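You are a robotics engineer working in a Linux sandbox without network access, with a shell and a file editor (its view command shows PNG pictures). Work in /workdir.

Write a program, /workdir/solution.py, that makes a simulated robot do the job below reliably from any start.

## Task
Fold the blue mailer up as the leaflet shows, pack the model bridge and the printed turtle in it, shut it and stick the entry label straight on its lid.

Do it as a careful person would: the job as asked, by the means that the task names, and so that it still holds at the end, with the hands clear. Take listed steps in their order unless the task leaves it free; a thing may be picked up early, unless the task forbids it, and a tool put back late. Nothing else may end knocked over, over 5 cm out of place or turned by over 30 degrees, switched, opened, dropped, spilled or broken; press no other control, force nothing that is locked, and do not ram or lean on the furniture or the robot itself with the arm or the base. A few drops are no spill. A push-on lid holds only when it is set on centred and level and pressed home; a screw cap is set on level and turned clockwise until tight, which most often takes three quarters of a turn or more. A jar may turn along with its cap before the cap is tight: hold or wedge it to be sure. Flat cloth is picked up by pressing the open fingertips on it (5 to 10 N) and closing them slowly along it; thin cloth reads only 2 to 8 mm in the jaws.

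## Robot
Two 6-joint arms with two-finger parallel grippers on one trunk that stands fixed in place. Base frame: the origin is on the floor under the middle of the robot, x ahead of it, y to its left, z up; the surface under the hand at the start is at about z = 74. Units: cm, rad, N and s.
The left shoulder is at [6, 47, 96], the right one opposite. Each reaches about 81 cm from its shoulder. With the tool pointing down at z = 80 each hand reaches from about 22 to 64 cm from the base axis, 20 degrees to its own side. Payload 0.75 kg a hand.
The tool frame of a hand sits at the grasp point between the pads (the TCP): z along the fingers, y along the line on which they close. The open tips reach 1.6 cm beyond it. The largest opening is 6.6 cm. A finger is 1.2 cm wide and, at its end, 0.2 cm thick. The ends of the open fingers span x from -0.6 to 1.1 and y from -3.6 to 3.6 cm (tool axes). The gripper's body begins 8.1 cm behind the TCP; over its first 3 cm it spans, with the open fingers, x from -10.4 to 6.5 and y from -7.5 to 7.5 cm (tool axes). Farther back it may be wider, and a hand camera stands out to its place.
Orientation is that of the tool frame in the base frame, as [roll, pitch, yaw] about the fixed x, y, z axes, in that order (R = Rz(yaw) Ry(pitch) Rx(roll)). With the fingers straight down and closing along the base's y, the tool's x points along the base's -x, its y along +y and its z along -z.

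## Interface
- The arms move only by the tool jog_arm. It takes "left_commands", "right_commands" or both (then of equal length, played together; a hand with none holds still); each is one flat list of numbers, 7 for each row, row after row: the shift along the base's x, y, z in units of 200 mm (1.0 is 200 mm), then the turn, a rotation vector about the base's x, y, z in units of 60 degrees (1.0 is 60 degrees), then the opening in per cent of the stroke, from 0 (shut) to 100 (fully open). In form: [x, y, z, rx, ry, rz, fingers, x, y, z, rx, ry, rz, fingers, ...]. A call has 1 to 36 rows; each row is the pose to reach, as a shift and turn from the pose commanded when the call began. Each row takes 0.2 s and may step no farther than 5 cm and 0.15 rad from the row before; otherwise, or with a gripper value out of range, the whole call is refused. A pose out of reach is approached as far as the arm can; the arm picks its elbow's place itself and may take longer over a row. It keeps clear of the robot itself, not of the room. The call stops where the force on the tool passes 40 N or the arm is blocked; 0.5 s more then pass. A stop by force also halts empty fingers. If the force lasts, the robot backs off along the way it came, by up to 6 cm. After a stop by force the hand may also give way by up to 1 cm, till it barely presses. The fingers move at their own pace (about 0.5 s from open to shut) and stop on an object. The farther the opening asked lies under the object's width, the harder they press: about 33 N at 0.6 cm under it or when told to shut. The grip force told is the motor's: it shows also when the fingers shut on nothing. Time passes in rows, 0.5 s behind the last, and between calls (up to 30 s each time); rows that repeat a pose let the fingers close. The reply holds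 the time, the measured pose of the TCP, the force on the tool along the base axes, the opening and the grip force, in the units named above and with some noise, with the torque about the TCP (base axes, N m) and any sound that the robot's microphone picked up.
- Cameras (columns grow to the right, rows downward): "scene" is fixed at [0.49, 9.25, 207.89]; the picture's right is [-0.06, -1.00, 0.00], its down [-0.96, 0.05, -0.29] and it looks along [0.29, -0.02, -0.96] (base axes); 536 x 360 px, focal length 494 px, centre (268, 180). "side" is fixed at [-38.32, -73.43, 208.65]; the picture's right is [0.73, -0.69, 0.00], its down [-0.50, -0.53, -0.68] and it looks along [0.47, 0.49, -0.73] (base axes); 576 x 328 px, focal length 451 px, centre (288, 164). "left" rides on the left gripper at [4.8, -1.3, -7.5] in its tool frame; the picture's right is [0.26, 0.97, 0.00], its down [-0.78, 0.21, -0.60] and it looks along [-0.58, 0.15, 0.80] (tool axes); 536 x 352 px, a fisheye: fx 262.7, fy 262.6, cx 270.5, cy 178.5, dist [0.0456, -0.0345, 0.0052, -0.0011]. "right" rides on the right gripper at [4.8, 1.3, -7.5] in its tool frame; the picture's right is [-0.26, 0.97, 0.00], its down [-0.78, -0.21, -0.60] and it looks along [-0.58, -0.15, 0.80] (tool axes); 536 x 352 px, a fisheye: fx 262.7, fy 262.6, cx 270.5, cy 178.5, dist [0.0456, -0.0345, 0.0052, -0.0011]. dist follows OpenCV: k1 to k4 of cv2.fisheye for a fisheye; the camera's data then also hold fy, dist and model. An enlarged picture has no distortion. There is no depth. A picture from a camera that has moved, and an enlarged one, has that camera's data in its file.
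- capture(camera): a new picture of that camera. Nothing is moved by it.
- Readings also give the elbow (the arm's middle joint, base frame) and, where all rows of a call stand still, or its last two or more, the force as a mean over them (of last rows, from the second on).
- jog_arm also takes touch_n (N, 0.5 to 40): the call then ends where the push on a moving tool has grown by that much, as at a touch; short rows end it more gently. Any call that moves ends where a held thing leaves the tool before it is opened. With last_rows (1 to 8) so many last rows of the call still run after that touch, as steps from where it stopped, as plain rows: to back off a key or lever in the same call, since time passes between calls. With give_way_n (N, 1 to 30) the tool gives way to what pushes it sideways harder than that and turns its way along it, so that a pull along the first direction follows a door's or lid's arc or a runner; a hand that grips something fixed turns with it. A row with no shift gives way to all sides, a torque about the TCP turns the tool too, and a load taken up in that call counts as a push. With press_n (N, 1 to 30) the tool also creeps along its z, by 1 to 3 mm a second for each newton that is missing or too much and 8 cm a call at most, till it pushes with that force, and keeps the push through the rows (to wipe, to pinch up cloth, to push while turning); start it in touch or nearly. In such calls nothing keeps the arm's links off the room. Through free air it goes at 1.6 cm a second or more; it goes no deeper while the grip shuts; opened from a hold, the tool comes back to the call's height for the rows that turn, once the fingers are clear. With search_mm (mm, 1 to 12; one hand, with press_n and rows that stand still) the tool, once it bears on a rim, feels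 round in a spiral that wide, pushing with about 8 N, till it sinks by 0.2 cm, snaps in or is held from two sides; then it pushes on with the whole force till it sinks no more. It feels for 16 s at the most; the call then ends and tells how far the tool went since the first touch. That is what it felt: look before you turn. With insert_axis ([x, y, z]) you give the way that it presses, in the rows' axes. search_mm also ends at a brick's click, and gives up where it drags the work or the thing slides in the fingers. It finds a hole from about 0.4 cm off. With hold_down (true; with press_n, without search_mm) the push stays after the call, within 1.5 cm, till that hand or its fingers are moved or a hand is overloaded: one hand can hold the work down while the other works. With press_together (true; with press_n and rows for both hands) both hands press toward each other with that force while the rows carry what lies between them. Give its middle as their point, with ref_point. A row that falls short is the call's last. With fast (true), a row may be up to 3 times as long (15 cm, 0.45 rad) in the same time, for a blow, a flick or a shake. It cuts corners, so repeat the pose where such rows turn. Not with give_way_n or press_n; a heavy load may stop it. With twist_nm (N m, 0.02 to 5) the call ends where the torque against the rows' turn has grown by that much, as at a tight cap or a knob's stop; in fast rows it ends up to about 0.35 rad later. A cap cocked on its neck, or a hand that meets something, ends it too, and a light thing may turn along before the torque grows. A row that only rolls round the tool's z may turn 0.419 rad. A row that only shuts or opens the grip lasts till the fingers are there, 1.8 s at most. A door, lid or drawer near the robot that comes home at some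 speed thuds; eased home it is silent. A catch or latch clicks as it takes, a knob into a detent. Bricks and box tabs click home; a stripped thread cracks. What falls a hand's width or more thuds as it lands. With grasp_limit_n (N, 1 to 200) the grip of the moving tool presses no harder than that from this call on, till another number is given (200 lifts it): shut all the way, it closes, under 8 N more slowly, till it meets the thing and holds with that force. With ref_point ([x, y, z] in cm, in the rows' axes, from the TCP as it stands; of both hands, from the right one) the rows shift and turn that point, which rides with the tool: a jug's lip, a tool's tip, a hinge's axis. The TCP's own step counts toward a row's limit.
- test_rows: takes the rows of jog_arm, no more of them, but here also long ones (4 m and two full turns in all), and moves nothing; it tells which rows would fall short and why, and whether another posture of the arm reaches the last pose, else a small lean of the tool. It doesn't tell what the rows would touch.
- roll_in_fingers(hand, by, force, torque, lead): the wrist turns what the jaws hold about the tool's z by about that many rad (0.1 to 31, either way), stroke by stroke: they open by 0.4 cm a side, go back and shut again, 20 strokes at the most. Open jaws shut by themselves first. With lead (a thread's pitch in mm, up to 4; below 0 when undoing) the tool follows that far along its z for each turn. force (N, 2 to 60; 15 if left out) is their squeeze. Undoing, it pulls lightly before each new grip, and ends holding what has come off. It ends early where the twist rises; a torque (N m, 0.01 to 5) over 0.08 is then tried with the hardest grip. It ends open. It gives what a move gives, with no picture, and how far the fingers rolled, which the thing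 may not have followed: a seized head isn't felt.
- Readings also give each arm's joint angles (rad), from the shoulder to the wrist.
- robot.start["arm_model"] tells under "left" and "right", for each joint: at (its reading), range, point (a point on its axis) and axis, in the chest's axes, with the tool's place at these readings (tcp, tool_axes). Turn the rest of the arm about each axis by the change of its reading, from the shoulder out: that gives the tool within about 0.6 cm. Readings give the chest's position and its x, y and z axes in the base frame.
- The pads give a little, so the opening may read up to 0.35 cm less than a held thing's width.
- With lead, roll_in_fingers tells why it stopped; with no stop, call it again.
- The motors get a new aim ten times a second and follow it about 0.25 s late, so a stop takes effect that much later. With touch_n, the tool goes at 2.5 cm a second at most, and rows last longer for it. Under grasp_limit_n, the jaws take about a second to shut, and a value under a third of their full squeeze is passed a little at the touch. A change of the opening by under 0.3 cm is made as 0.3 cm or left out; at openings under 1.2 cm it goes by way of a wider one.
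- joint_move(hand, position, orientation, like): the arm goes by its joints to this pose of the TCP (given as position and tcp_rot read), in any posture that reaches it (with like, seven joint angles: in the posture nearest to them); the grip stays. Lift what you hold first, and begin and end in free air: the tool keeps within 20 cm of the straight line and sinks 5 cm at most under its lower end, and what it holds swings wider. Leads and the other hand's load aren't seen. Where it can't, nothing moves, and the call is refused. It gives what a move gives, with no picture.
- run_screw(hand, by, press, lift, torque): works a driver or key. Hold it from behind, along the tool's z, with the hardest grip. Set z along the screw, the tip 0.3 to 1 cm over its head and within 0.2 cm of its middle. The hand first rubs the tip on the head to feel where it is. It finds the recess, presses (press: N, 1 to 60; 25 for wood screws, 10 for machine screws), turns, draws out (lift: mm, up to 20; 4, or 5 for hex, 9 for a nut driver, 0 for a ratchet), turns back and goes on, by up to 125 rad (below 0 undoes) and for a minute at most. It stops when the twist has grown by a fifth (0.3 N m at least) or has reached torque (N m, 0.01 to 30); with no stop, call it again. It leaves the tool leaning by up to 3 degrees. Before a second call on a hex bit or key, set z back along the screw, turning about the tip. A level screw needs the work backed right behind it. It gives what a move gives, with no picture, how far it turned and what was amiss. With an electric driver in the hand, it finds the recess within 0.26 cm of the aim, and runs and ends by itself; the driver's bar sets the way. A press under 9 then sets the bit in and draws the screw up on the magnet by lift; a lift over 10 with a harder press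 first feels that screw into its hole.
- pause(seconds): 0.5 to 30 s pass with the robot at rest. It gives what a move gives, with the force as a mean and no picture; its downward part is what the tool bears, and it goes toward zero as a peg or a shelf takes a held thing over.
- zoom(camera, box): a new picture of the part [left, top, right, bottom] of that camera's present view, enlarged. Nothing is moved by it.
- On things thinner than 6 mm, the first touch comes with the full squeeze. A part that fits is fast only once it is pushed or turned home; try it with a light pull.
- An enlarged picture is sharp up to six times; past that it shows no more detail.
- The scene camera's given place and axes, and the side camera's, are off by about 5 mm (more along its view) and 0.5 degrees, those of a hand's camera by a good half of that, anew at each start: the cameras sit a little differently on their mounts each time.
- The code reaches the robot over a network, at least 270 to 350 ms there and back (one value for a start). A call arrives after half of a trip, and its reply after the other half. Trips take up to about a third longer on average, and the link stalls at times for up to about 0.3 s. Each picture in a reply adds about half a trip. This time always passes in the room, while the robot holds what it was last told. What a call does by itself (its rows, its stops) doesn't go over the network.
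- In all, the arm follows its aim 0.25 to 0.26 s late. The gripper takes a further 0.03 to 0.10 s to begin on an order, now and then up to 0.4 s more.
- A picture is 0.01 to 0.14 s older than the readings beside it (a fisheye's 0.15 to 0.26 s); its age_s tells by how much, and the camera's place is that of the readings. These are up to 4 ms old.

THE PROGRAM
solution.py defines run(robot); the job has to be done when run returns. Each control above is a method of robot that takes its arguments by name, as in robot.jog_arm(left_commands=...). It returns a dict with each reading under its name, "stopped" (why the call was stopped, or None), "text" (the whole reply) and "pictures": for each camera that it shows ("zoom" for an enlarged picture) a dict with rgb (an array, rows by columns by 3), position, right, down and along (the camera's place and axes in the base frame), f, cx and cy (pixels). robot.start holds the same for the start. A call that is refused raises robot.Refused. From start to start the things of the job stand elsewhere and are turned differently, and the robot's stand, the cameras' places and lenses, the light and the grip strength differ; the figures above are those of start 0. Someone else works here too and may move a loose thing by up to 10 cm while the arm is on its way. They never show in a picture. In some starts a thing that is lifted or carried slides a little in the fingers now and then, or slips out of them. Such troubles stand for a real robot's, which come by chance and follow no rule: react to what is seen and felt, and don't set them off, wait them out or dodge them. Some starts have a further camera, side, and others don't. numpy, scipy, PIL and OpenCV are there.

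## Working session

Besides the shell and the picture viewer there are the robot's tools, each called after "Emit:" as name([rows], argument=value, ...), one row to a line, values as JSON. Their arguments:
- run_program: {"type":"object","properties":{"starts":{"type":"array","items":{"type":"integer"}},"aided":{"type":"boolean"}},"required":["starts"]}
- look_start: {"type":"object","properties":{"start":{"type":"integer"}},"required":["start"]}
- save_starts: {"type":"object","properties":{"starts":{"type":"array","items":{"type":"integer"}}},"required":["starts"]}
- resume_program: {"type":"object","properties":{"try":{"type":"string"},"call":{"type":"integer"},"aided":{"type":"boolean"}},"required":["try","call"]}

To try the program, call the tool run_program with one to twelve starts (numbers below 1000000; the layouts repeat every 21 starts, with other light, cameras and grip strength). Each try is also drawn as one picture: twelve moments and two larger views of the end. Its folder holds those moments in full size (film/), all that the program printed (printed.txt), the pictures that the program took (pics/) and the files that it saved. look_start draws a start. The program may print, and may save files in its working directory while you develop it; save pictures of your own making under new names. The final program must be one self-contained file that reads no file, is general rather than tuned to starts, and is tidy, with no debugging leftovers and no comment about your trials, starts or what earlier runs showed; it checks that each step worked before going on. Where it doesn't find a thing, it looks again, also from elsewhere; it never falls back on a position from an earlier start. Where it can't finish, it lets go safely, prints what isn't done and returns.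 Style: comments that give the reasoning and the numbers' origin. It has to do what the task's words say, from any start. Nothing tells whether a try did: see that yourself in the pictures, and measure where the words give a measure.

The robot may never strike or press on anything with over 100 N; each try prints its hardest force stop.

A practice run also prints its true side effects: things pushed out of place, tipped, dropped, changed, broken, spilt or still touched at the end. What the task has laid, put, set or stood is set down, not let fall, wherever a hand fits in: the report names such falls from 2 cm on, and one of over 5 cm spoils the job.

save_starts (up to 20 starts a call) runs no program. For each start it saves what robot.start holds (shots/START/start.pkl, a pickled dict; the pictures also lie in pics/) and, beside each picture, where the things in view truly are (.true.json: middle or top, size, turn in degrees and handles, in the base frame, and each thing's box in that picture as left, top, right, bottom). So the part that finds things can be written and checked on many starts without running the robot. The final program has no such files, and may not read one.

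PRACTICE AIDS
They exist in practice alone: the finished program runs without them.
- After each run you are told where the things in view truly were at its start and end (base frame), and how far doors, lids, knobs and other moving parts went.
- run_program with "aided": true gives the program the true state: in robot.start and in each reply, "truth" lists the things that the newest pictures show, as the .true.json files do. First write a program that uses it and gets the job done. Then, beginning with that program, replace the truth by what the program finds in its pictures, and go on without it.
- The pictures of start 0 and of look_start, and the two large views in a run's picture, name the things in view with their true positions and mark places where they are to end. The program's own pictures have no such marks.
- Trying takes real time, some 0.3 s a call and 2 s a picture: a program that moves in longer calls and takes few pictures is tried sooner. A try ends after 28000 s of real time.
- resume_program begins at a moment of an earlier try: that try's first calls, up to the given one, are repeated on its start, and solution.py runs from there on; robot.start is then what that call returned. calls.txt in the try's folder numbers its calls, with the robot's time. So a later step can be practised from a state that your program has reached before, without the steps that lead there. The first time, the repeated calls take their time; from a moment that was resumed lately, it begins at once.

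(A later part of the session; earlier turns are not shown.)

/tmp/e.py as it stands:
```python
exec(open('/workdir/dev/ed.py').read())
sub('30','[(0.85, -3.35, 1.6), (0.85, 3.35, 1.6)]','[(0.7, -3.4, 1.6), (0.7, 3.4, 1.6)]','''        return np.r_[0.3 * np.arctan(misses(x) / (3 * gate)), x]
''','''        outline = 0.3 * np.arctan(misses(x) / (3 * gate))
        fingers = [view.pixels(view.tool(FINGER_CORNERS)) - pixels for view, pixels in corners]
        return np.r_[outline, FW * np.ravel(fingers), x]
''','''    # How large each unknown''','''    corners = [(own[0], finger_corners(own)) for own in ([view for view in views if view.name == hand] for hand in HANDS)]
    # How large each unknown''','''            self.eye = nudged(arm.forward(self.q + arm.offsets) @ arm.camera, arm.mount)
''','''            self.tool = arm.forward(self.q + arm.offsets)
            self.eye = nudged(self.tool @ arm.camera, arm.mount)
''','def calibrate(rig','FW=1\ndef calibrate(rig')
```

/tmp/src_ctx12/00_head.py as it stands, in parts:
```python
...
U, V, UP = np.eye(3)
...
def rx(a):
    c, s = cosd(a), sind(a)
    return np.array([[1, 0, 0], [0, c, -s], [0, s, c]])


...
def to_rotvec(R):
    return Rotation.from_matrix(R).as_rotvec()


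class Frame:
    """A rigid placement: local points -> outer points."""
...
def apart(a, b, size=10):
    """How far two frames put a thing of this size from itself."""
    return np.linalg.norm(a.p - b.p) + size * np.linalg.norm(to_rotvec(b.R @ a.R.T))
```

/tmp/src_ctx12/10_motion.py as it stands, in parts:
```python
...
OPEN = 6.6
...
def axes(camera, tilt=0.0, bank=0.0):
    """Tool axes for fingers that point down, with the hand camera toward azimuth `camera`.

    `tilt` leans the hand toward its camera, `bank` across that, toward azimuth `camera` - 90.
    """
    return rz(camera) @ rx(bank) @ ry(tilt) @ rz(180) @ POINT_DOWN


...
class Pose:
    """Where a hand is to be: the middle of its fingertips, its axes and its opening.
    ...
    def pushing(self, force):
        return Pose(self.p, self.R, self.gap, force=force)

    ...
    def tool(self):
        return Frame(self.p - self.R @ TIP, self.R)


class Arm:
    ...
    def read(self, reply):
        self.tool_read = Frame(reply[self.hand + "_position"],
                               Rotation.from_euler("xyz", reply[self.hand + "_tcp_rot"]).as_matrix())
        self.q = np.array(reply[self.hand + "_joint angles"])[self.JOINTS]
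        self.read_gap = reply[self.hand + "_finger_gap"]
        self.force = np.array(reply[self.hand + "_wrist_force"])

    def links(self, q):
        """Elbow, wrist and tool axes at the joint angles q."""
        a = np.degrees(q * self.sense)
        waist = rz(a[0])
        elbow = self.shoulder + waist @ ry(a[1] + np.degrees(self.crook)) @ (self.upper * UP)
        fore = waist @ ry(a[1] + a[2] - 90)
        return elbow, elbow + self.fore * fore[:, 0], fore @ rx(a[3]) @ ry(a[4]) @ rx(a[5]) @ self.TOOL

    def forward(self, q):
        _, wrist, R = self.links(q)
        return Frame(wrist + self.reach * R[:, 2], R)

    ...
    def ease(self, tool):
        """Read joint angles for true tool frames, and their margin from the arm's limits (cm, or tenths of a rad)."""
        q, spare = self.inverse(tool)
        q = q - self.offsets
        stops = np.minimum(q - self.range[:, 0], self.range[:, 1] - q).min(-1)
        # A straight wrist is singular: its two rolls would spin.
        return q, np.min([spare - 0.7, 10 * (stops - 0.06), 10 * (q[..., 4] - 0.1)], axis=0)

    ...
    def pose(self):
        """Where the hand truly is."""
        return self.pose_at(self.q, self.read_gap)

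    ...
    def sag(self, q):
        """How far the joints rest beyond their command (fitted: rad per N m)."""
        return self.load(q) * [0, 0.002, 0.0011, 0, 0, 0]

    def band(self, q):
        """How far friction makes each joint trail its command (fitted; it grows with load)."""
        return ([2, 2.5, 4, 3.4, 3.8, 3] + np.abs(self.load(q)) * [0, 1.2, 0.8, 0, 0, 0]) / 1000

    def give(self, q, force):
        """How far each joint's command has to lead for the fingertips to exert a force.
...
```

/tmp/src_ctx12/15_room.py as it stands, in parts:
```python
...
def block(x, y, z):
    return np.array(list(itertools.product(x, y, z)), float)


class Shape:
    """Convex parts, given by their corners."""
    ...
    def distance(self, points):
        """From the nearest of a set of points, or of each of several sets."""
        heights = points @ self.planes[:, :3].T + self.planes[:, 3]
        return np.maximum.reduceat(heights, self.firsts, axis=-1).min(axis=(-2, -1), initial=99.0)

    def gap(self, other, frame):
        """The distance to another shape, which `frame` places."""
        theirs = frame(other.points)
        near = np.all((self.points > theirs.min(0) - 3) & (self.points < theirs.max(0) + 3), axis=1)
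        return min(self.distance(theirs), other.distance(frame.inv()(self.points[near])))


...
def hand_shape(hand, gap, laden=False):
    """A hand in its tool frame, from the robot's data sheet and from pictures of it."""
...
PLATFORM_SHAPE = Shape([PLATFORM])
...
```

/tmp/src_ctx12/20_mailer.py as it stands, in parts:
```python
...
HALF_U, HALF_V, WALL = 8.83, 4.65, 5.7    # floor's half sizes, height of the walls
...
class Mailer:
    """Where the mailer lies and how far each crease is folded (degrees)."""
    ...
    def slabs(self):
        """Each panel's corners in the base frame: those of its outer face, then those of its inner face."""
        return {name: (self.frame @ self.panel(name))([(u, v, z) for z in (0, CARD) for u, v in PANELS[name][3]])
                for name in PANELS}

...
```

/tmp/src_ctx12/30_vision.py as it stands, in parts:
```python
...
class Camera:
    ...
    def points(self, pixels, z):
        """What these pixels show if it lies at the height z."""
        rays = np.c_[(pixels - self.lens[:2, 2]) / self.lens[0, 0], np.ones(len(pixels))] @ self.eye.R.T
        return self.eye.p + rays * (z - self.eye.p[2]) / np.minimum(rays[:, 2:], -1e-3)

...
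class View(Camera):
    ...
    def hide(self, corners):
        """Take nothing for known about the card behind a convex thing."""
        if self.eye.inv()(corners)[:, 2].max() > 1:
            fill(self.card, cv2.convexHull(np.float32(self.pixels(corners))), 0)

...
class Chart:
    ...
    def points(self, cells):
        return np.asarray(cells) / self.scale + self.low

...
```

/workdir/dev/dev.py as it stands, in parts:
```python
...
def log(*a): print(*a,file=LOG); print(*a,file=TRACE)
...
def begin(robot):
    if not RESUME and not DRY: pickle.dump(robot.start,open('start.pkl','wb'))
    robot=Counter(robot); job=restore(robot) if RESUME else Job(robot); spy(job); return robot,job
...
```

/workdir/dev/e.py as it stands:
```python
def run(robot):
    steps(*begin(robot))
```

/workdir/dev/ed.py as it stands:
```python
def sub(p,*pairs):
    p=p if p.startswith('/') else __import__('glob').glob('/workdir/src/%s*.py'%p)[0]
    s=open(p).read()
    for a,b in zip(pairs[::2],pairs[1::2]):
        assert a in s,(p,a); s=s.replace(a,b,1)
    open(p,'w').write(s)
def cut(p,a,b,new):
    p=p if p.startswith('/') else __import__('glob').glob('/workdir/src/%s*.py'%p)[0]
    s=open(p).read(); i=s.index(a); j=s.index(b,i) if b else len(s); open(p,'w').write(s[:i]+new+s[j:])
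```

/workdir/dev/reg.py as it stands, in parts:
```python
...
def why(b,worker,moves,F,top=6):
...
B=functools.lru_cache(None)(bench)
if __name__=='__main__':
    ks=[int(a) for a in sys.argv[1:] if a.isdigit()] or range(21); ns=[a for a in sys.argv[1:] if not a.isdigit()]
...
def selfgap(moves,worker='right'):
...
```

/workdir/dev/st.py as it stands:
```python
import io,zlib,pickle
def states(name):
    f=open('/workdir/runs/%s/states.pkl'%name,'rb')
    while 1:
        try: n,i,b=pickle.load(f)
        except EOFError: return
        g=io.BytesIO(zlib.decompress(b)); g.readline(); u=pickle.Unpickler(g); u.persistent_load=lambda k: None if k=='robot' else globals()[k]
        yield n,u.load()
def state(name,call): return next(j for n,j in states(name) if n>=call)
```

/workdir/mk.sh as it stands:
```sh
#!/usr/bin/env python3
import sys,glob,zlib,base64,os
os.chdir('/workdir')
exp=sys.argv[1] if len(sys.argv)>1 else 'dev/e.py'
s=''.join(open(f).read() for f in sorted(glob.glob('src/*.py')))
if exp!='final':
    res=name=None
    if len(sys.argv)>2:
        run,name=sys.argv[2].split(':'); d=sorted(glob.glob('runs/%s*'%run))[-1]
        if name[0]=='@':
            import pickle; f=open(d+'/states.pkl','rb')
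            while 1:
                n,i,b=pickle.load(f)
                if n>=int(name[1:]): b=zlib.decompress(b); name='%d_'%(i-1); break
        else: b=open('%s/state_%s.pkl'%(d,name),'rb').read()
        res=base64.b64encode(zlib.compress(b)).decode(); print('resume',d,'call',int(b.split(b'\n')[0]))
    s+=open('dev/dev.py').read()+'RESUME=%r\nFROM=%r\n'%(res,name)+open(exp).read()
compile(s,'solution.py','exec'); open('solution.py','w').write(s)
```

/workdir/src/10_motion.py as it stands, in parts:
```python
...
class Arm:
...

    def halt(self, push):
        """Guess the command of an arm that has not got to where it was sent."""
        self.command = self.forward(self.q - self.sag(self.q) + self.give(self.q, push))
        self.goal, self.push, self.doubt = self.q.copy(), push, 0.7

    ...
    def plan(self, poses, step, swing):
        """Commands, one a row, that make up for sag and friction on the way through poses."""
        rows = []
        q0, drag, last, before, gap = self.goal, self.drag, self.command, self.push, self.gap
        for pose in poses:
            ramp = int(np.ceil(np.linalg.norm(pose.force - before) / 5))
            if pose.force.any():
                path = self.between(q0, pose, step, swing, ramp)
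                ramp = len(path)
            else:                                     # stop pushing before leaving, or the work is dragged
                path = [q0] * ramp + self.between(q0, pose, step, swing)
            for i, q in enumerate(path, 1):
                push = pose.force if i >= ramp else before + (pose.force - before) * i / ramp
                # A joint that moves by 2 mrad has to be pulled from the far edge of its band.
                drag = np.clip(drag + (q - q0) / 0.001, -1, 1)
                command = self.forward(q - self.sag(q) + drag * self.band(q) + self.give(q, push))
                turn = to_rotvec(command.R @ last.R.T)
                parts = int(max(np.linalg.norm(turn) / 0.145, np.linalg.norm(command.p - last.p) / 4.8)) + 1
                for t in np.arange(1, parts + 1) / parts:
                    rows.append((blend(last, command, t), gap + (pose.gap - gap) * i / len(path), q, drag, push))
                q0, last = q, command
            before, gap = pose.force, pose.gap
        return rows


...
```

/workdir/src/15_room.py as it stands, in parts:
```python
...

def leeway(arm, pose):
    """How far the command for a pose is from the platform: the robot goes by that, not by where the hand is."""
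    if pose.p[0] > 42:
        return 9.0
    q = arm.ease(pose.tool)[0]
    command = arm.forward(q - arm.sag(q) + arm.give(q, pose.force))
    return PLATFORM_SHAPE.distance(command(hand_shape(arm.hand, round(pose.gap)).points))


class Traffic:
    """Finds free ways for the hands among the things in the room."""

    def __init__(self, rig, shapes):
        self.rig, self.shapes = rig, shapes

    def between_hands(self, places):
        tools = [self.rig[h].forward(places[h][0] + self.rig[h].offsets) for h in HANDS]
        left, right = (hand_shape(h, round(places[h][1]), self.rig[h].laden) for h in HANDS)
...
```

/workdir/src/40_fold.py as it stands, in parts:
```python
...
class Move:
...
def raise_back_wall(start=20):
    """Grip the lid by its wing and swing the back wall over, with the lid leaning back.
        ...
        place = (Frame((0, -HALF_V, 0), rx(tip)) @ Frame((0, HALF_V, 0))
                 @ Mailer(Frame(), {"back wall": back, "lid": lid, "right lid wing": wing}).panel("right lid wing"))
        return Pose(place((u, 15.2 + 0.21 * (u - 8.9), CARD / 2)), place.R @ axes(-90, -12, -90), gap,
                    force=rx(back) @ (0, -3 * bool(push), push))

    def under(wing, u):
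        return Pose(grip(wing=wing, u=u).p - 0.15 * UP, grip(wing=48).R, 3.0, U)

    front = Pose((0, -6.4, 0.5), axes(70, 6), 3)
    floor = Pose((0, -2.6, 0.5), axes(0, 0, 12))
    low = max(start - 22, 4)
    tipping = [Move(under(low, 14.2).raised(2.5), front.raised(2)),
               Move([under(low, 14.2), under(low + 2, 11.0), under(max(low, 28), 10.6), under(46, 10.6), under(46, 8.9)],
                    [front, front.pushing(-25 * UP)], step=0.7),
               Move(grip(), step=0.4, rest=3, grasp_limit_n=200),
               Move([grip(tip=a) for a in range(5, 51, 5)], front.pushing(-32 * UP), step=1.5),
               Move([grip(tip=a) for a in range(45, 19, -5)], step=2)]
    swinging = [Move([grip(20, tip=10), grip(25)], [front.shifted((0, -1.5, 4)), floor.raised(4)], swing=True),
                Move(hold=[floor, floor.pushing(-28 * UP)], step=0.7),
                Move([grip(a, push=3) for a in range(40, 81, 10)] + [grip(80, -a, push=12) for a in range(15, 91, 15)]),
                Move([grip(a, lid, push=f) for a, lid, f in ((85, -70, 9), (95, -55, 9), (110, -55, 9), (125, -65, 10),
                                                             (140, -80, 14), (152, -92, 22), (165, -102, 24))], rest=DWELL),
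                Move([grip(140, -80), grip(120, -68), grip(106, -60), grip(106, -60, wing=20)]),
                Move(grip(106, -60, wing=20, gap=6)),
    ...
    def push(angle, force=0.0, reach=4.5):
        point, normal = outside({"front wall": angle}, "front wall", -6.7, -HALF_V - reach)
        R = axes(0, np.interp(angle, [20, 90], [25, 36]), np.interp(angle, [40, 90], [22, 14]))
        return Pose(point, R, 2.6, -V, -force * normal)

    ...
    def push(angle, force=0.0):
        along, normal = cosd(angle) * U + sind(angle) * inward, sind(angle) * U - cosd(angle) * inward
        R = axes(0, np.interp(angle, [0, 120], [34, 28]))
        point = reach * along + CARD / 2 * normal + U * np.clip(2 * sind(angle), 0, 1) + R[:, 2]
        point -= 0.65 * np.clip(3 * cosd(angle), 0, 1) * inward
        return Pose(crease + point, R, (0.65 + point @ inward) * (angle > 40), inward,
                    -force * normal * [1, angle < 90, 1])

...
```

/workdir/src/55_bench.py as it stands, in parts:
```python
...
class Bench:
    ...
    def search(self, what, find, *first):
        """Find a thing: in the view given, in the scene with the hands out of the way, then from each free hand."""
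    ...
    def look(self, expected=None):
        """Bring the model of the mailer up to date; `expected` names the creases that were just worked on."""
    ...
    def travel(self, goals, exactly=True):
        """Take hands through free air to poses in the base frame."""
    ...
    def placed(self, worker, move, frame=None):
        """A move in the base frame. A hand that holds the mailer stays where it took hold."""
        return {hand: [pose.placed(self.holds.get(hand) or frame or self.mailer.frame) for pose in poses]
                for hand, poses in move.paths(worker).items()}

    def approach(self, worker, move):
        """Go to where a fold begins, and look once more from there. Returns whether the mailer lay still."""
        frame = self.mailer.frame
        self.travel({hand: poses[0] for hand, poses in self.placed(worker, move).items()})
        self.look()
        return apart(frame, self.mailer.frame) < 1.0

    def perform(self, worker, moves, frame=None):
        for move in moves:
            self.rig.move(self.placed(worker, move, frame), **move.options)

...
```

```bash
cd /workdir && cat > /tmp/c4.py <<'E'
exec(open('/workdir/dev/reg.py').read().replace("__name__=='__main__'","0"))
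exec(open('/workdir/dev/st.py').read())
j=state('088_start5',148); F=j.mailer.frame
print(np.degrees(j.rig['right'].offsets),np.degrees(j.rig['left'].offsets))
print(why(j,'left',raise_back_wall(43),F))
a=j.rig['right']
for f in (0,25,32):
    p=Pose((0,-6.4,.5),axes(70,6),3,force=-f*UP).placed(F); q=a.ease(p.tool)[0]; c=a.forward(q-a.sag(q)+a.give(q,p.force)); H=hand_shape('right',3)
    print(f,[np.round(PLATFORM_SHAPE.distance(c(Shape([x]).points)),2) for x in H.parts]); pts=c(H.points); k=np.argmin([PLATFORM_SHAPE.distance(x[None]) for x in pts]); print(pts[k],H.points[k])
for n in (149,150,151,153,154):
    a=state('088_start5',n).rig['right']; print(n,[np.round(PLATFORM_SHAPE.distance(a.command(Shape([x]).points)),2) for x in H.parts],[np.round(PLATFORM_SHAPE.distance(a.tool_read(Shape([x]).points)),2) for x in H.parts])
E
OMP_NUM_THREADS=1 python3 /tmp/c4.py; grep -n "^ *15[134]\b" runs/088_start5/calls.txt | cut -c1-400
```

```text
[-0.2  0.  -0.2  2.9 -1.1 -1.2] [-0.6 -0.2  0.5  0.2  0.8  1.9]
Hcmd0.4@3.0 Wleaf0.7@2.0 Hj11.7@6.0
0 [np.float64(5.98), np.float64(11.78), np.float64(3.69), np.float64(5.4), np.float64(5.77), np.float64(6.65)]
[21.2  5.7 87. ] [-6.  -0.5 -9.2]
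25 [np.float64(5.63), np.float64(11.41), np.float64(1.06), np.float64(5.1), np.float64(5.36), np.float64(6.22)]
[18.4  6.7 84.4] [-8.8 -1.9 -9.2]
32 [np.float64(5.53), np.float64(11.3), np.float64(0.38), np.float64(5.01), np.float64(5.24), np.float64(6.1)]
[17.1  6.7 83.7] [-9.9 -1.9 -9.2]
149 [np.float64(5.51), np.float64(11.27), np.float64(0.36), np.float64(4.99), np.float64(5.21), np.float64(6.06)] [np.float64(5.89), np.float64(11.68), np.float64(2.22), np.float64(5.33), np.float64(5.65), np.float64(6.52)]
150 [np.float64(5.51), np.float64(11.27), np.float64(0.36), np.float64(4.99), np.float64(5.21), np.float64(6.06)] [np.float64(5.9), np.float64(11.69), np.float64(2.22), np.float64(5.34), np.float64(5.66), np.float64(6.53)]
151 [np.float64(5.62), np.float64(11.36), np.float64(0.24), np.float64(5.06), np.float64(5.31), np.float64(6.14)] [np.float64(5.91), np.float64(11.68), np.float64(2.21), np.float64(5.33), np.float64(5.65), np.float64(6.5)]
153 [np.float64(6.05), np.float64(11.87), np.float64(0.68), np.float64(5.54), np.float64(5.82), np.float64(6.73)] [np.float64(6.25), np.float64(12.1), np.float64(2.27), np.float64(5.73), np.float64(6.07), np.float64(7.01)]
154 [np.float64(6.45), np.float64(12.23), np.float64(3.7), np.float64(5.82), np.float64(6.24), np.float64(7.09)] [np.float64(6.23), np.float64(12.01), np.float64(2.29), np.float64(5.64), np.float64(5.99), np.float64(6.85)]
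151:151 303.2 s jog_arm
153:153 307.1 s jog_arm
154:154 308.2 s jog_arm
```

```bash
cd /workdir && cat > dev/x.py <<'E'
def run(robot):
    robot,job=begin(robot); rig=job.rig; F=job.mailer.frame; a=rig['right']
    def probe(tag,pose):
        p=pose.placed(F); q=a.ease(p.tool)[0]; H=hand_shape('right',round(pose.gap)); o=[]
        for f in (10,16,22,28,34,40):
            g=a.give(q,-f*UP); c=a.forward(q-a.sag(q)+g+np.sign(g)*a.band(q)); s=a.command
            r=robot.test_rows(right_commands=[float(n) for n in (*(c.p-s.p)/20,*to_rotvec(c.R@s.R.T)/np.radians(60),100*pose.gap/OPEN)])
            m=re.search(r'short by ([\d.]+)',r['text']); o.append('%d:%.1f/%s'%(f,PLATFORM_SHAPE.distance(c(H.points)),m and m[1]))
        log(tag,*o); return r['text']
    log(probe('front',Pose((0,-6.4,.5),axes(70,6),3))[:400])
    probe('front10',Pose((0,-6.4,.5),axes(70,10),3))
    probe('front10-2',Pose((0,-8.4,.5),axes(70,10),3))
    probe('front40',Pose((0,-6.4,.5),axes(45,10),3))
    for v in (-1.1,-3.1,-4.1): probe('floor%s'%v,Pose((0,v,.5),axes(0,0,12)))
E
./mk.sh dev/x.py 088_start5:@148
```

```text
resume runs/088_start5 call 148
```

Emit:
resume_program(try="088_start5", call=148, aided=true)

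```text
start 5: the program ran to its end; ended at 309 s after 42 calls; force stops 1, the hardest at 48 N; side effects: none; picture: runs/099_start5/film.png
truly, at the start (base frame, cm): blue mailer middle [38.4, 15.2, 74.1], turned 102.0 degrees; model bridge middle [47.6, 39.3, 74.9], turned 4.0 degrees; blue mailer inside top [38.0, 15.1, 74.3], turned 102.0 degrees; printed turtle middle [21.9, 32.7, 74.8], turned -99.0 degrees; entry label middle [43.3, -12.6, 81.5], turned -79.0 degrees; blue mailer left lid wing middle [25.8, 2.6, 74.1], turned to 0.0 degrees (shut 90.0, open 0.0); blue mailer left back ear middle [33.3, 3.4, 74.1], turned to 0.0 degrees (shut 90.0, open 0.0); blue mailer right inner wall middle [34.7, 32.8, 74.1], turned to -0.0 degrees (shut 90.0, open 0.0); blue mailer right wall top middle [35.3, 29.7, 74.1], turned to -0.0 degrees (shut 90.0, open 0.0); blue mailer left wall top middle [41.4, 0.6, 74.1], turned to -0.0 degrees (shut 90.0, open 0.0); blue mailer left outer wall middle [40.7, 3.7, 74.1], turned to -0.0 degrees (shut 90.0, open 0.0); blue mailer left inner wall middle [42.0, -2.4, 74.1], turned to -0.0 degrees (shut 90.0, open 0.0); blue mailer lid middle [23.8, 12.1, 74.1], turned to -0.0 degrees (shut 90.0, open 0.0); blue mailer right outer wall middle [36.0, 26.6, 74.1], turned to -0.0 degrees (shut 90.0, open 0.0); blue mailer back wall middle [31.0, 13.6, 74.1], turned to -0.0 degrees (shut 90.0, open 0.0); blue mailer tuck flap middle [17.0, 10.7, 74.1], turned to -0.0 degrees (shut 90.0, open 0.0)
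truly, at the end (base frame, cm): blue mailer middle [32.4, 5.4, 74.2], turned -80.0 degrees; model bridge middle [47.6, 39.3, 74.9], turned 4.0 degrees; blue mailer inside top [32.8, 5.4, 74.3], turned -80.0 degrees; printed turtle middle [47.6, 49.7, 74.8], turned -4.0 degrees; entry label middle [43.3, -12.6, 81.5], turned -79.0 degrees; blue mailer front wall middle [25.0, 4.0, 74.2], turned to 0.0 degrees (shut 90.0, open 0.0); blue mailer left lid wing middle [45.3, 17.1, 75.6], turned to 43.4 degrees (shut 90.0, open 0.0); blue mailer right front ear middle [27.0, -6.3, 74.2], turned to 0.2 degrees (shut 90.0, open 0.0); blue mailer left front ear middle [23.2, 14.3, 74.2], turned to 0.0 degrees (shut 90.0, open 0.0); blue mailer left back ear middle [37.7, 17.0, 74.2], turned to 0.2 degrees (shut 90.0, open 0.0); blue mailer right outer wall middle [34.5, -6.1, 74.2], turned to 0.0 degrees (shut 90.0, open 0.0); blue mailer left outer wall middle [30.2, 16.9, 74.2], turned to 0.0 degrees (shut 90.0, open 0.0); blue mailer back wall middle [39.8, 6.7, 74.2], turned to -0.0 degrees (shut 90.0, open 0.0); blue mailer lid middle [47.0, 8.1, 74.2], turned to 0.0 degrees (shut 90.0, open 0.0); blue mailer tuck flap middle [53.8, 9.3, 74.2], turned to 0.2 degrees (shut 90.0, open 0.0); blue mailer right wall top middle [35.1, -9.3, 74.2], turned to -0.0 degrees (shut 90.0, open 0.0)
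truly, parts that move: blue mailer left lid wing turns from 90 (shut) to 0 (open) degrees: 0 at the start, 0 to 99.3 on the way, 43.4 at the end; blue mailer left back ear turns from 90 (shut) to 0 (open) degrees: 0 at the start, 0 to 0.2 on the way, 0.2 at the end; blue mailer right inner wall turns from 90 (shut) to 0 (open) degrees: -0 at the start, -0 to 0.1 on the way, 0 at the end; blue mailer right wall top turns from 90 (shut) to 0 (open) degrees: -0 at the start, -0.1 to 0.2 on the way, -0 at the end; blue mailer left wall top turns from 90 (shut) to 0 (open) degrees: -0 at the start, -0.1 to -0 on the way, -0 at the end; blue mailer left outer wall turns from 90 (shut) to 0 (open) degrees: -0 at the start, -0 to -0 on the way, 0 at the end; blue mailer left inner wall turns from 90 (shut) to 0 (open) degrees: -0 at the start, -0 to 0.1 on the way, 0 at the end; blue mailer lid turns from 90 (shut) to 0 (open) degrees: -0 at the start, -0 to 0.1 on the way, 0 at the end
```

```bash
cd /workdir && cat runs/099_start5/log.txt | cut -c1-450
```

```text
front 10:1.6/None 16:0.9/None 22:0.3/None 28:-0.3/0.4 34:-0.9/1.1 40:-1.5/1.7
right hand would fall short: row 1 (row 1: the arm would meet the robot's body; short by 1.7 cm and 0.017 rad; no clear posture reaches the last pose from here; it does with the tool turned by [0.209, 0.157, -0.035] rad about the base axes)
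front10 10:2.0/None 16:1.5/None 22:0.9/None 28:0.2/None 34:-0.3/0.4 40:-0.9/1.2
front10-2 10:1.9/None 16:1.3/None 22:0.6/None 28:0.1/None 34:-0.5/0.4 40:-1.0/1.1
front40 10:2.1/None 16:1.4/None 22:0.8/None 28:0.2/None 34:-0.4/0.6 40:-1.0/1.4
floor-1.1 10:3.3/None 16:3.1/None 22:3.0/None 28:2.8/None 34:2.7/None 40:2.5/None
floor-3.1 10:1.3/None 16:1.2/None 22:1.0/None 28:0.9/None 34:0.8/None 40:0.6/None
floor-4.1 10:0.3/None 16:0.2/None 22:0.1/None 28:-0.0/None 34:-0.2/0.6 40:-0.3/1.2
```

```bash
cd /workdir && OMP_NUM_THREADS=1 python3 dev/rep.py 088_start3:159,176; sed -n 1,135p src/30_vision.py
```

```text
[('scene', 157), ('left', 158), ('right', 159)] rlw=20/18
[('scene', 174), ('left', 175), ('right', 176)] fw=15/16 bw=91/91 lid=-53/-54 lbe=-44/-43 rbe=-48/-44 rlw=21/19

# ---------------------------------------------------------------- seeing

def nudged(frame, by):
    """A frame shifted (cm) and turned (rad) in its own axes."""
    return frame @ Frame(by[:3], from_rotvec(by[3:]))


def on_table(x, y, yaw):
    return Frame((x, y, TABLE_Z), rz(yaw))


def fill(image, outline, value):
    cv2.fillConvexPoly(image, np.round(16 * np.clip(outline, -2e4, 2e4)).astype(np.int32), value, shift=4)


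def sample(image, pixels):
    return ndimage.map_coordinates(image, pixels.T[::-1], order=1, mode="nearest")


class Camera:
    """The camera that took a picture, without distortion: enlarged pictures have none."""

    def __init__(self, rig, name, picture):
        self.rig, self.name = rig, name
        self.size = np.array(picture["rgb"].shape[1::-1])
        self.lens = np.array([[picture["f"], 0, picture["cx"] - 0.5], [0, picture["f"], picture["cy"] - 0.5], [0, 0, 1]])
        self.given = camera_frame(picture)
        if name in HANDS:
            self.q = rig[name].inverse(self.given @ rig[name].camera.inv())[0]
        self.place()

    def place(self):
        """Work out where the camera truly was, from the present calibration."""
        if self.name in HANDS:
            arm = self.rig[self.name]
            self.tool = arm.forward(self.q + arm.offsets)
            self.eye = nudged(self.tool @ arm.camera, arm.mount)
        else:
            self.eye = nudged(self.given, self.rig.scene_mount)

    def pixels(self, points):
        seen = (np.asarray(points, float) - self.eye.p) @ self.eye.R
        return seen[..., :2] / np.maximum(seen[..., 2:], 0.5) * self.lens[0, 0] + self.lens[:2, 2]

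    def points(self, pixels, z):
        """What these pixels show if it lies at the height z."""
        rays = np.c_[(pixels - self.lens[:2, 2]) / self.lens[0, 0], np.ones(len(pixels))] @ self.eye.R.T
        return self.eye.p + rays * (z - self.eye.p[2]) / np.minimum(rays[:, 2:], -1e-3)

    def grain(self, point):
        """The size of a pixel there."""
        return np.linalg.norm(point - self.eye.p) / self.lens[0, 0]


class View(Camera):
    """A picture, and what its colours tell."""

    def __init__(self, rig, name, picture):
        super().__init__(rig, name, picture)
        self.rgb = cv2.GaussianBlur(picture["rgb"].astype(np.float32), (0, 0), 0.7)
        self.shares = self.rgb / (self.rgb.sum(2, keepdims=True) + 30)
        red, green, blue = np.moveaxis(self.shares, 2, 0)
        # In any light the card reads over 0.2, the table about -0.18 and the black robot about 0.
        self.blue = blue - red
        self.wood = (self.blue < -0.09) & (np.abs(red - green - 0.1) < 0.055)
        self.level = np.median(self.rgb[self.wood].mean(1)) if self.wood.any() else 130
        self.light = self.rgb.mean(2) / self.level
        # 1 on the card's faces, -1 on its brown cut edges and beside it, 0 where it may be hidden.
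        self.card = (np.clip((self.blue - 0.12) / 0.06, 0, 1)
                     - np.clip((0.05 - self.blue) / 0.05, 0, 1) * np.clip((self.light - 0.45) / 0.15, 0, 1))
        self.card[self.shows(BRIDGE) | self.shows(TURTLE)] = 0
        for arm in rig.arms.values():
            for part in hand_shape(arm.hand, round(arm.read_gap)).parts[-2 * (arm.hand == name):]:
                self.hide(arm.pose.tool(part))

    def hide(self, corners):
        """Take nothing for known about the card behind a convex thing."""
        if self.eye.inv()(corners)[:, 2].max() > 1:
            fill(self.card, cv2.convexHull(np.float32(self.pixels(corners))), 0)

    def shows(self, toy):
        """The pixels that have a toy's colour."""
        return self.shares[..., toy.colour] - np.delete(self.shares, toy.colour, 2).max(2) > toy.purity

    def render(self, mailer):
        """1 where the card's faces would show: what lies flat is painted first, then the rest from far to near."""
        def order(name):
            return mailer.slabs[name][:, 2].max() > TABLE_Z + 1, -self.grain(mailer.slabs[name].mean(0))

        image = np.zeros(self.card.shape, np.uint8)
        for name in sorted(mailer.showing, key=order):
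            corners = np.float32(self.pixels(mailer.slabs[name]))
            fill(image, cv2.convexHull(corners), 1)
            for face in corners[CUT_FACES[name]]:
                if cv2.contourArea(face, oriented=True) < 0:
                    fill(image, face, 0)
        return image

    def card_edges(self):
        """Where card borders on the table, to a fraction of a pixel, and the directions to the table."""
        mask = (self.blue > 0.05).astype(np.uint8)
        rows, columns = np.nonzero(mask > cv2.erode(mask, cv2.getStructuringElement(cv2.MORPH_CROSS, (3, 3))))
        slope = np.column_stack([g[rows, columns] for g in np.gradient(self.blue)[::-1]]) + 1e-9
        out = -unit(slope)
        pixels = np.c_[columns, rows] + out * ((self.blue[rows, columns] - 0.05) / np.linalg.norm(slope, axis=1))[:, None]
        sure = (sample(self.blue, pixels - 2.5 * out) > 0.15) & (sample(self.blue, pixels + 2.5 * out) < -0.08)
        return pixels[sure], out[sure]


class Chart:
    """A level grid, for looking at the table straight from above."""

    def __init__(self, low, high, scale):
        self.low, self.scale = np.array(low, float), scale
        self.size = tuple(np.round((np.array(high) - low) * scale).astype(int))

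    def cells(self, points):
        return (np.asarray(points)[..., :2] - self.low) * self.scale

    def points(self, cells):
        return np.asarray(cells) / self.scale + self.low

    def drawn(self, outlines, margin=0.0):
        """A mask of the hulls of some sets of points, and of a margin round them."""
        image = np.zeros(self.size[::-1], np.uint8)
        for outline in outlines:
            fill(image, cv2.convexHull(np.float32(self.cells(outline))), 1)
        return cv2.dilate(image, cv2.getStructuringElement(cv2.MORPH_ELLIPSE, (2 * round(margin * self.scale) + 1,) * 2))

    def seen(self, view, image, z):
        """One of a view's images, as if all that it shows lay at the height z."""
        rays = np.column_stack([U / self.scale, V / self.scale, np.r_[self.low, z] - view.eye.p])
        return cv2.warpPerspective(image, view.lens @ view.eye.R.T @ rays, self.size,
                                   flags=cv2.INTER_LINEAR | cv2.WARP_INVERSE_MAP)
```

View /tmp/a.png

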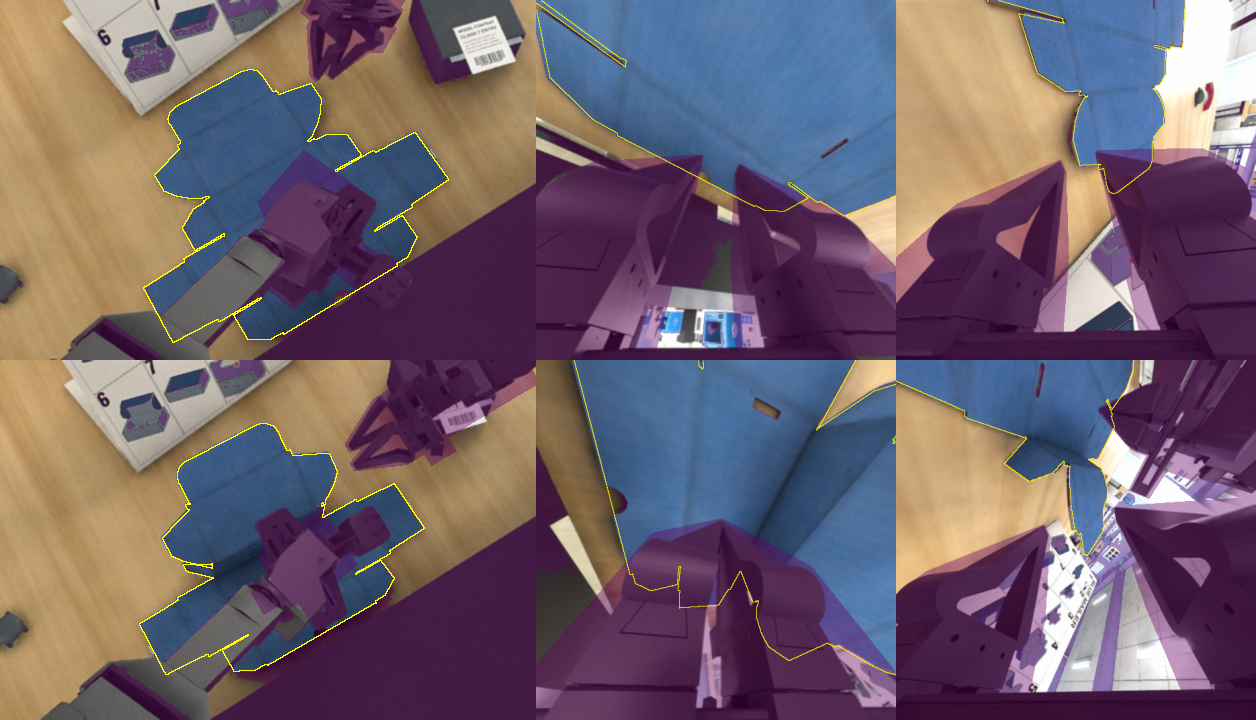

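```bash
cd /workdir && python3 - <<'E'
exec(open('dev/ed.py').read())
sub('30','''        for arm in rig.arms.values():
            for part in hand_shape(arm.hand, round(arm.read_gap)).parts[-2 * (arm.hand == name):]:
                self.hide(arm.pose.tool(part))
''','''        for arm in rig.arms.values():
            forearm = np.vstack([joint + block(*3 * [(-3, 3)]) for joint in arm.links(arm.q + arm.offsets)[:2]])
            parts = [forearm] + [arm.pose.tool(part) for part in hand_shape(arm.hand, round(arm.read_gap)).parts]
            for part in parts[-2:] if arm.hand == name else parts:    # a hand sees only its own fingers
                self.hide(part)
''')
cut('15','def leeway(arm, pose):','class Traffic','''def off_platform(hand, command, gap):
    """How far a command is from the platform: the robot refuses by that, not by where the hand is."""
    return 9.0 if command.p[0] > 42 else PLATFORM_SHAPE.distance(command(hand_shape(hand, round(gap)).points))


def leeway(arm, pose):
    """The same for a pose, if the hand comes to it along its push, or else from above."""
    if pose.p[0] > 42:
        return 9.0
    q = arm.ease(pose.tool)[0]
    return off_platform(arm.hand, arm.command_for(q, np.sign(arm.give(q, pose.force - UP)), pose.force), pose.gap)


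''')
sub('10','''    def halt(self, push):''','''    def command_for(self, q, drag, push):
        return self.forward(q - self.sag(q) + drag * self.band(q) + self.give(q, push))

    def halt(self, push):''','self.command = self.forward(self.q - self.sag(self.q) + self.give(self.q, push))','self.command = self.command_for(self.q, 0, push)',
'''                command = self.forward(q - self.sag(q) + drag * self.band(q) + self.give(q, push))
''','''                for share in np.arange(1, 0.4, -0.05):                # rather push less than be refused
                    command = self.command_for(q, drag, share * push)
                    if not push.any() or off_platform(self.hand, command, pose.gap) > 0.5:
                        break
''')
sub('40','front = Pose((0, -6.4, 0.5), axes(70, 6), 3)','front = Pose((0, -6.4, 0.5), axes(70, 10), 3)','''range(5, 51, 5)], front.pushing(-32 * UP), step=1.5)''','''range(5, 51, 5)], step=1.5)''','[front, front.pushing(-25 * UP)]','[front, front.pushing(-27 * UP)]')
E
cat > /tmp/c5.py <<'E'
exec(open('/workdir/dev/reg.py').read().replace("__name__=='__main__'","0"))
for t in (6,10,13):
    p=Pose((0, -6.4, 0.5), axes(70, t), 3); H=hand_shape('right',3)
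    F=Frame((0,-HALF_V,0),rx(50))@Frame((0,HALF_V,0)); M=Mailer(F)
    print(t,[(n,[round(Shape([M.slabs[n]]).gap(Shape([x]),p.tool),1) for x in H.parts]) for n in('floor','back wall','lid')])
print(selfgap(raise_back_wall(),'left'))
E
OMP_NUM_THREADS=1 python3 /tmp/c5.py | sed 's/np.float64//g'; OMP_NUM_THREADS=1 python3 dev/reg.py 5 3 9 7 1 0 | awk '{if ($6+0<1.0) print}' | cut -c1-130
```

```text
6 [('floor', [(2.3), (1.0), (9.5), (4.5), (1.3), (0.5)]), ('back wall', [(2.4), (0.9), (9.5), (3.9), (3.9), (2.4)]), ('lid', [(4.4), (3.3), (9.5), (4.5), (7.3), (6.1)])]
10 [('floor', [(2.1), (0.5), (9.0), (3.7), (1.3), (0.4)]), ('back wall', [(2.0), (0.5), (9.0), (2.7), (3.4), (1.9)]), ('lid', [(4.1), (2.5), (9.0), (3.7), (7.1), (5.9)])]
13 [('floor', [(1.7), (0.2), (8.6), (3.1), (1.3), (0.4)]), ('back wall', [(1.8), (0.2), (8.6), (2.2), (3.1), (1.9)]), ('lid', [(3.7), (2.5), (8.6), (3.4), (7.0), (5.8)])]
hh2.0@8.6 tab1.3@2.0
   back 5 (31 6 -80) 0.6 Hcmd0.6@1.1 Wleaf1.1@1.0 Hplat1.7@6.0 Hj11.8@6.0 Wcmd2.0@8.6 Wj52.2@7.4
   back 7 (33 4 -90) 0.8 Hcmd0.8@1.1 Hj11.7@6.0
   backR 5 (29 22 -100) -1.2 Wj3-1.2@8.6 Wfeed-1.1@1.0 Wj1-1.0@1.4 Wcmd-0.5@8.6 Hcmd-0.3@6.1 Hplat-0.0@6.0
   backR 9 (30 2 -90) 0.9 Hcmd0.8@6.1 Hplat1.0@6.0
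   backR 1 (28 18 -95) -0.6 Hcmd-1.0@6.1 Hplat-0.7@6.0 Wlabel-0.5@0.0 Wj1-0.0@1.4 Wcmd0.1@8.6 Wfeed0.2@1.0
   backR 0 (30 15 -95) 0.3 Wj10.3@1.4 Hcmd0.6@6.1 Hplat0.9@6.0 Wfeed1.3@0.0 Wlabel1.3@0.0 Wcmd1.8@8.5
   rollL 5 (36 9 -90) 0.5 Hcmd-0.1@9.2 Hplat0.9@8.0 Hj11.5@9.1 Wj52.0@16.1
   frontR 5 (37 2 -120) 0.4 Wj10.6@1.0 Wplat1.1@1.0 Wcmd1.5@1.0
   frontR 1 (40 8 -95) 0.9 Wj10.9@2.0 Wplat1.0@1.0 Wcmd1.4@1.0
   beR 5 (30 21 -100) 0.5 Wj10.5@4.9 Wfeed0.8@3.0 Hplat0.8@1.0 Hcmd1.0@2.0 Wsing1.6@4.2 Wplat1.7@4.7
   rollR 5 (36 8 -95) 0.8 Wfeed0.8@16.1 Wlabel0.9@16.1 Hcmd1.1@9.2 Hplat1.5@8.0 Hj31.9@8.0 Wj12.2@7.1
   tuck 5 (29 -12 -110) 0.9 Wfeed1.5@4.0 Hplat1.5@1.0 Hcmd1.7@2.0 Wj31.9@5.7
```

```bash
cd /workdir && python3 - <<'E'
exec(open('dev/ed.py').read())
cut('55','    def approach(self','    def perform','''    def approach(self, worker, move):
        """Go to where a fold begins, and look once more from there. Returns whether the fold can go ahead."""
        frame, goals = self.mailer.frame, {hand: poses[0] for hand, poses in self.placed(worker, move).items()}
        self.travel(goals)
        self.look()
        return apart(frame, self.mailer.frame) < 1.0 and all(np.linalg.norm(self.rig[hand].pose.p - goal.p) < 1.5
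                                                             for hand, goal in goals.items())

''')
E
./mk.sh; cat sum.sh
```

```text
#!/bin/bash
# sum.sh RUN: one line per start, then its irregularities
cd /workdir/runs
for d in $1_start*; do f=$d/log.txt; echo "## ${d#*_} d$(grep -c ' drag' $f) s$(grep -c '  slide' $f) L$(grep -c '  L ' $f) $(tail -1 $f | cut -c1-220)"; grep -E '^  (!!|P) ' $f | grep -v 'heard: click$' | cut -c3-110 | head -${2:-6}; done
```

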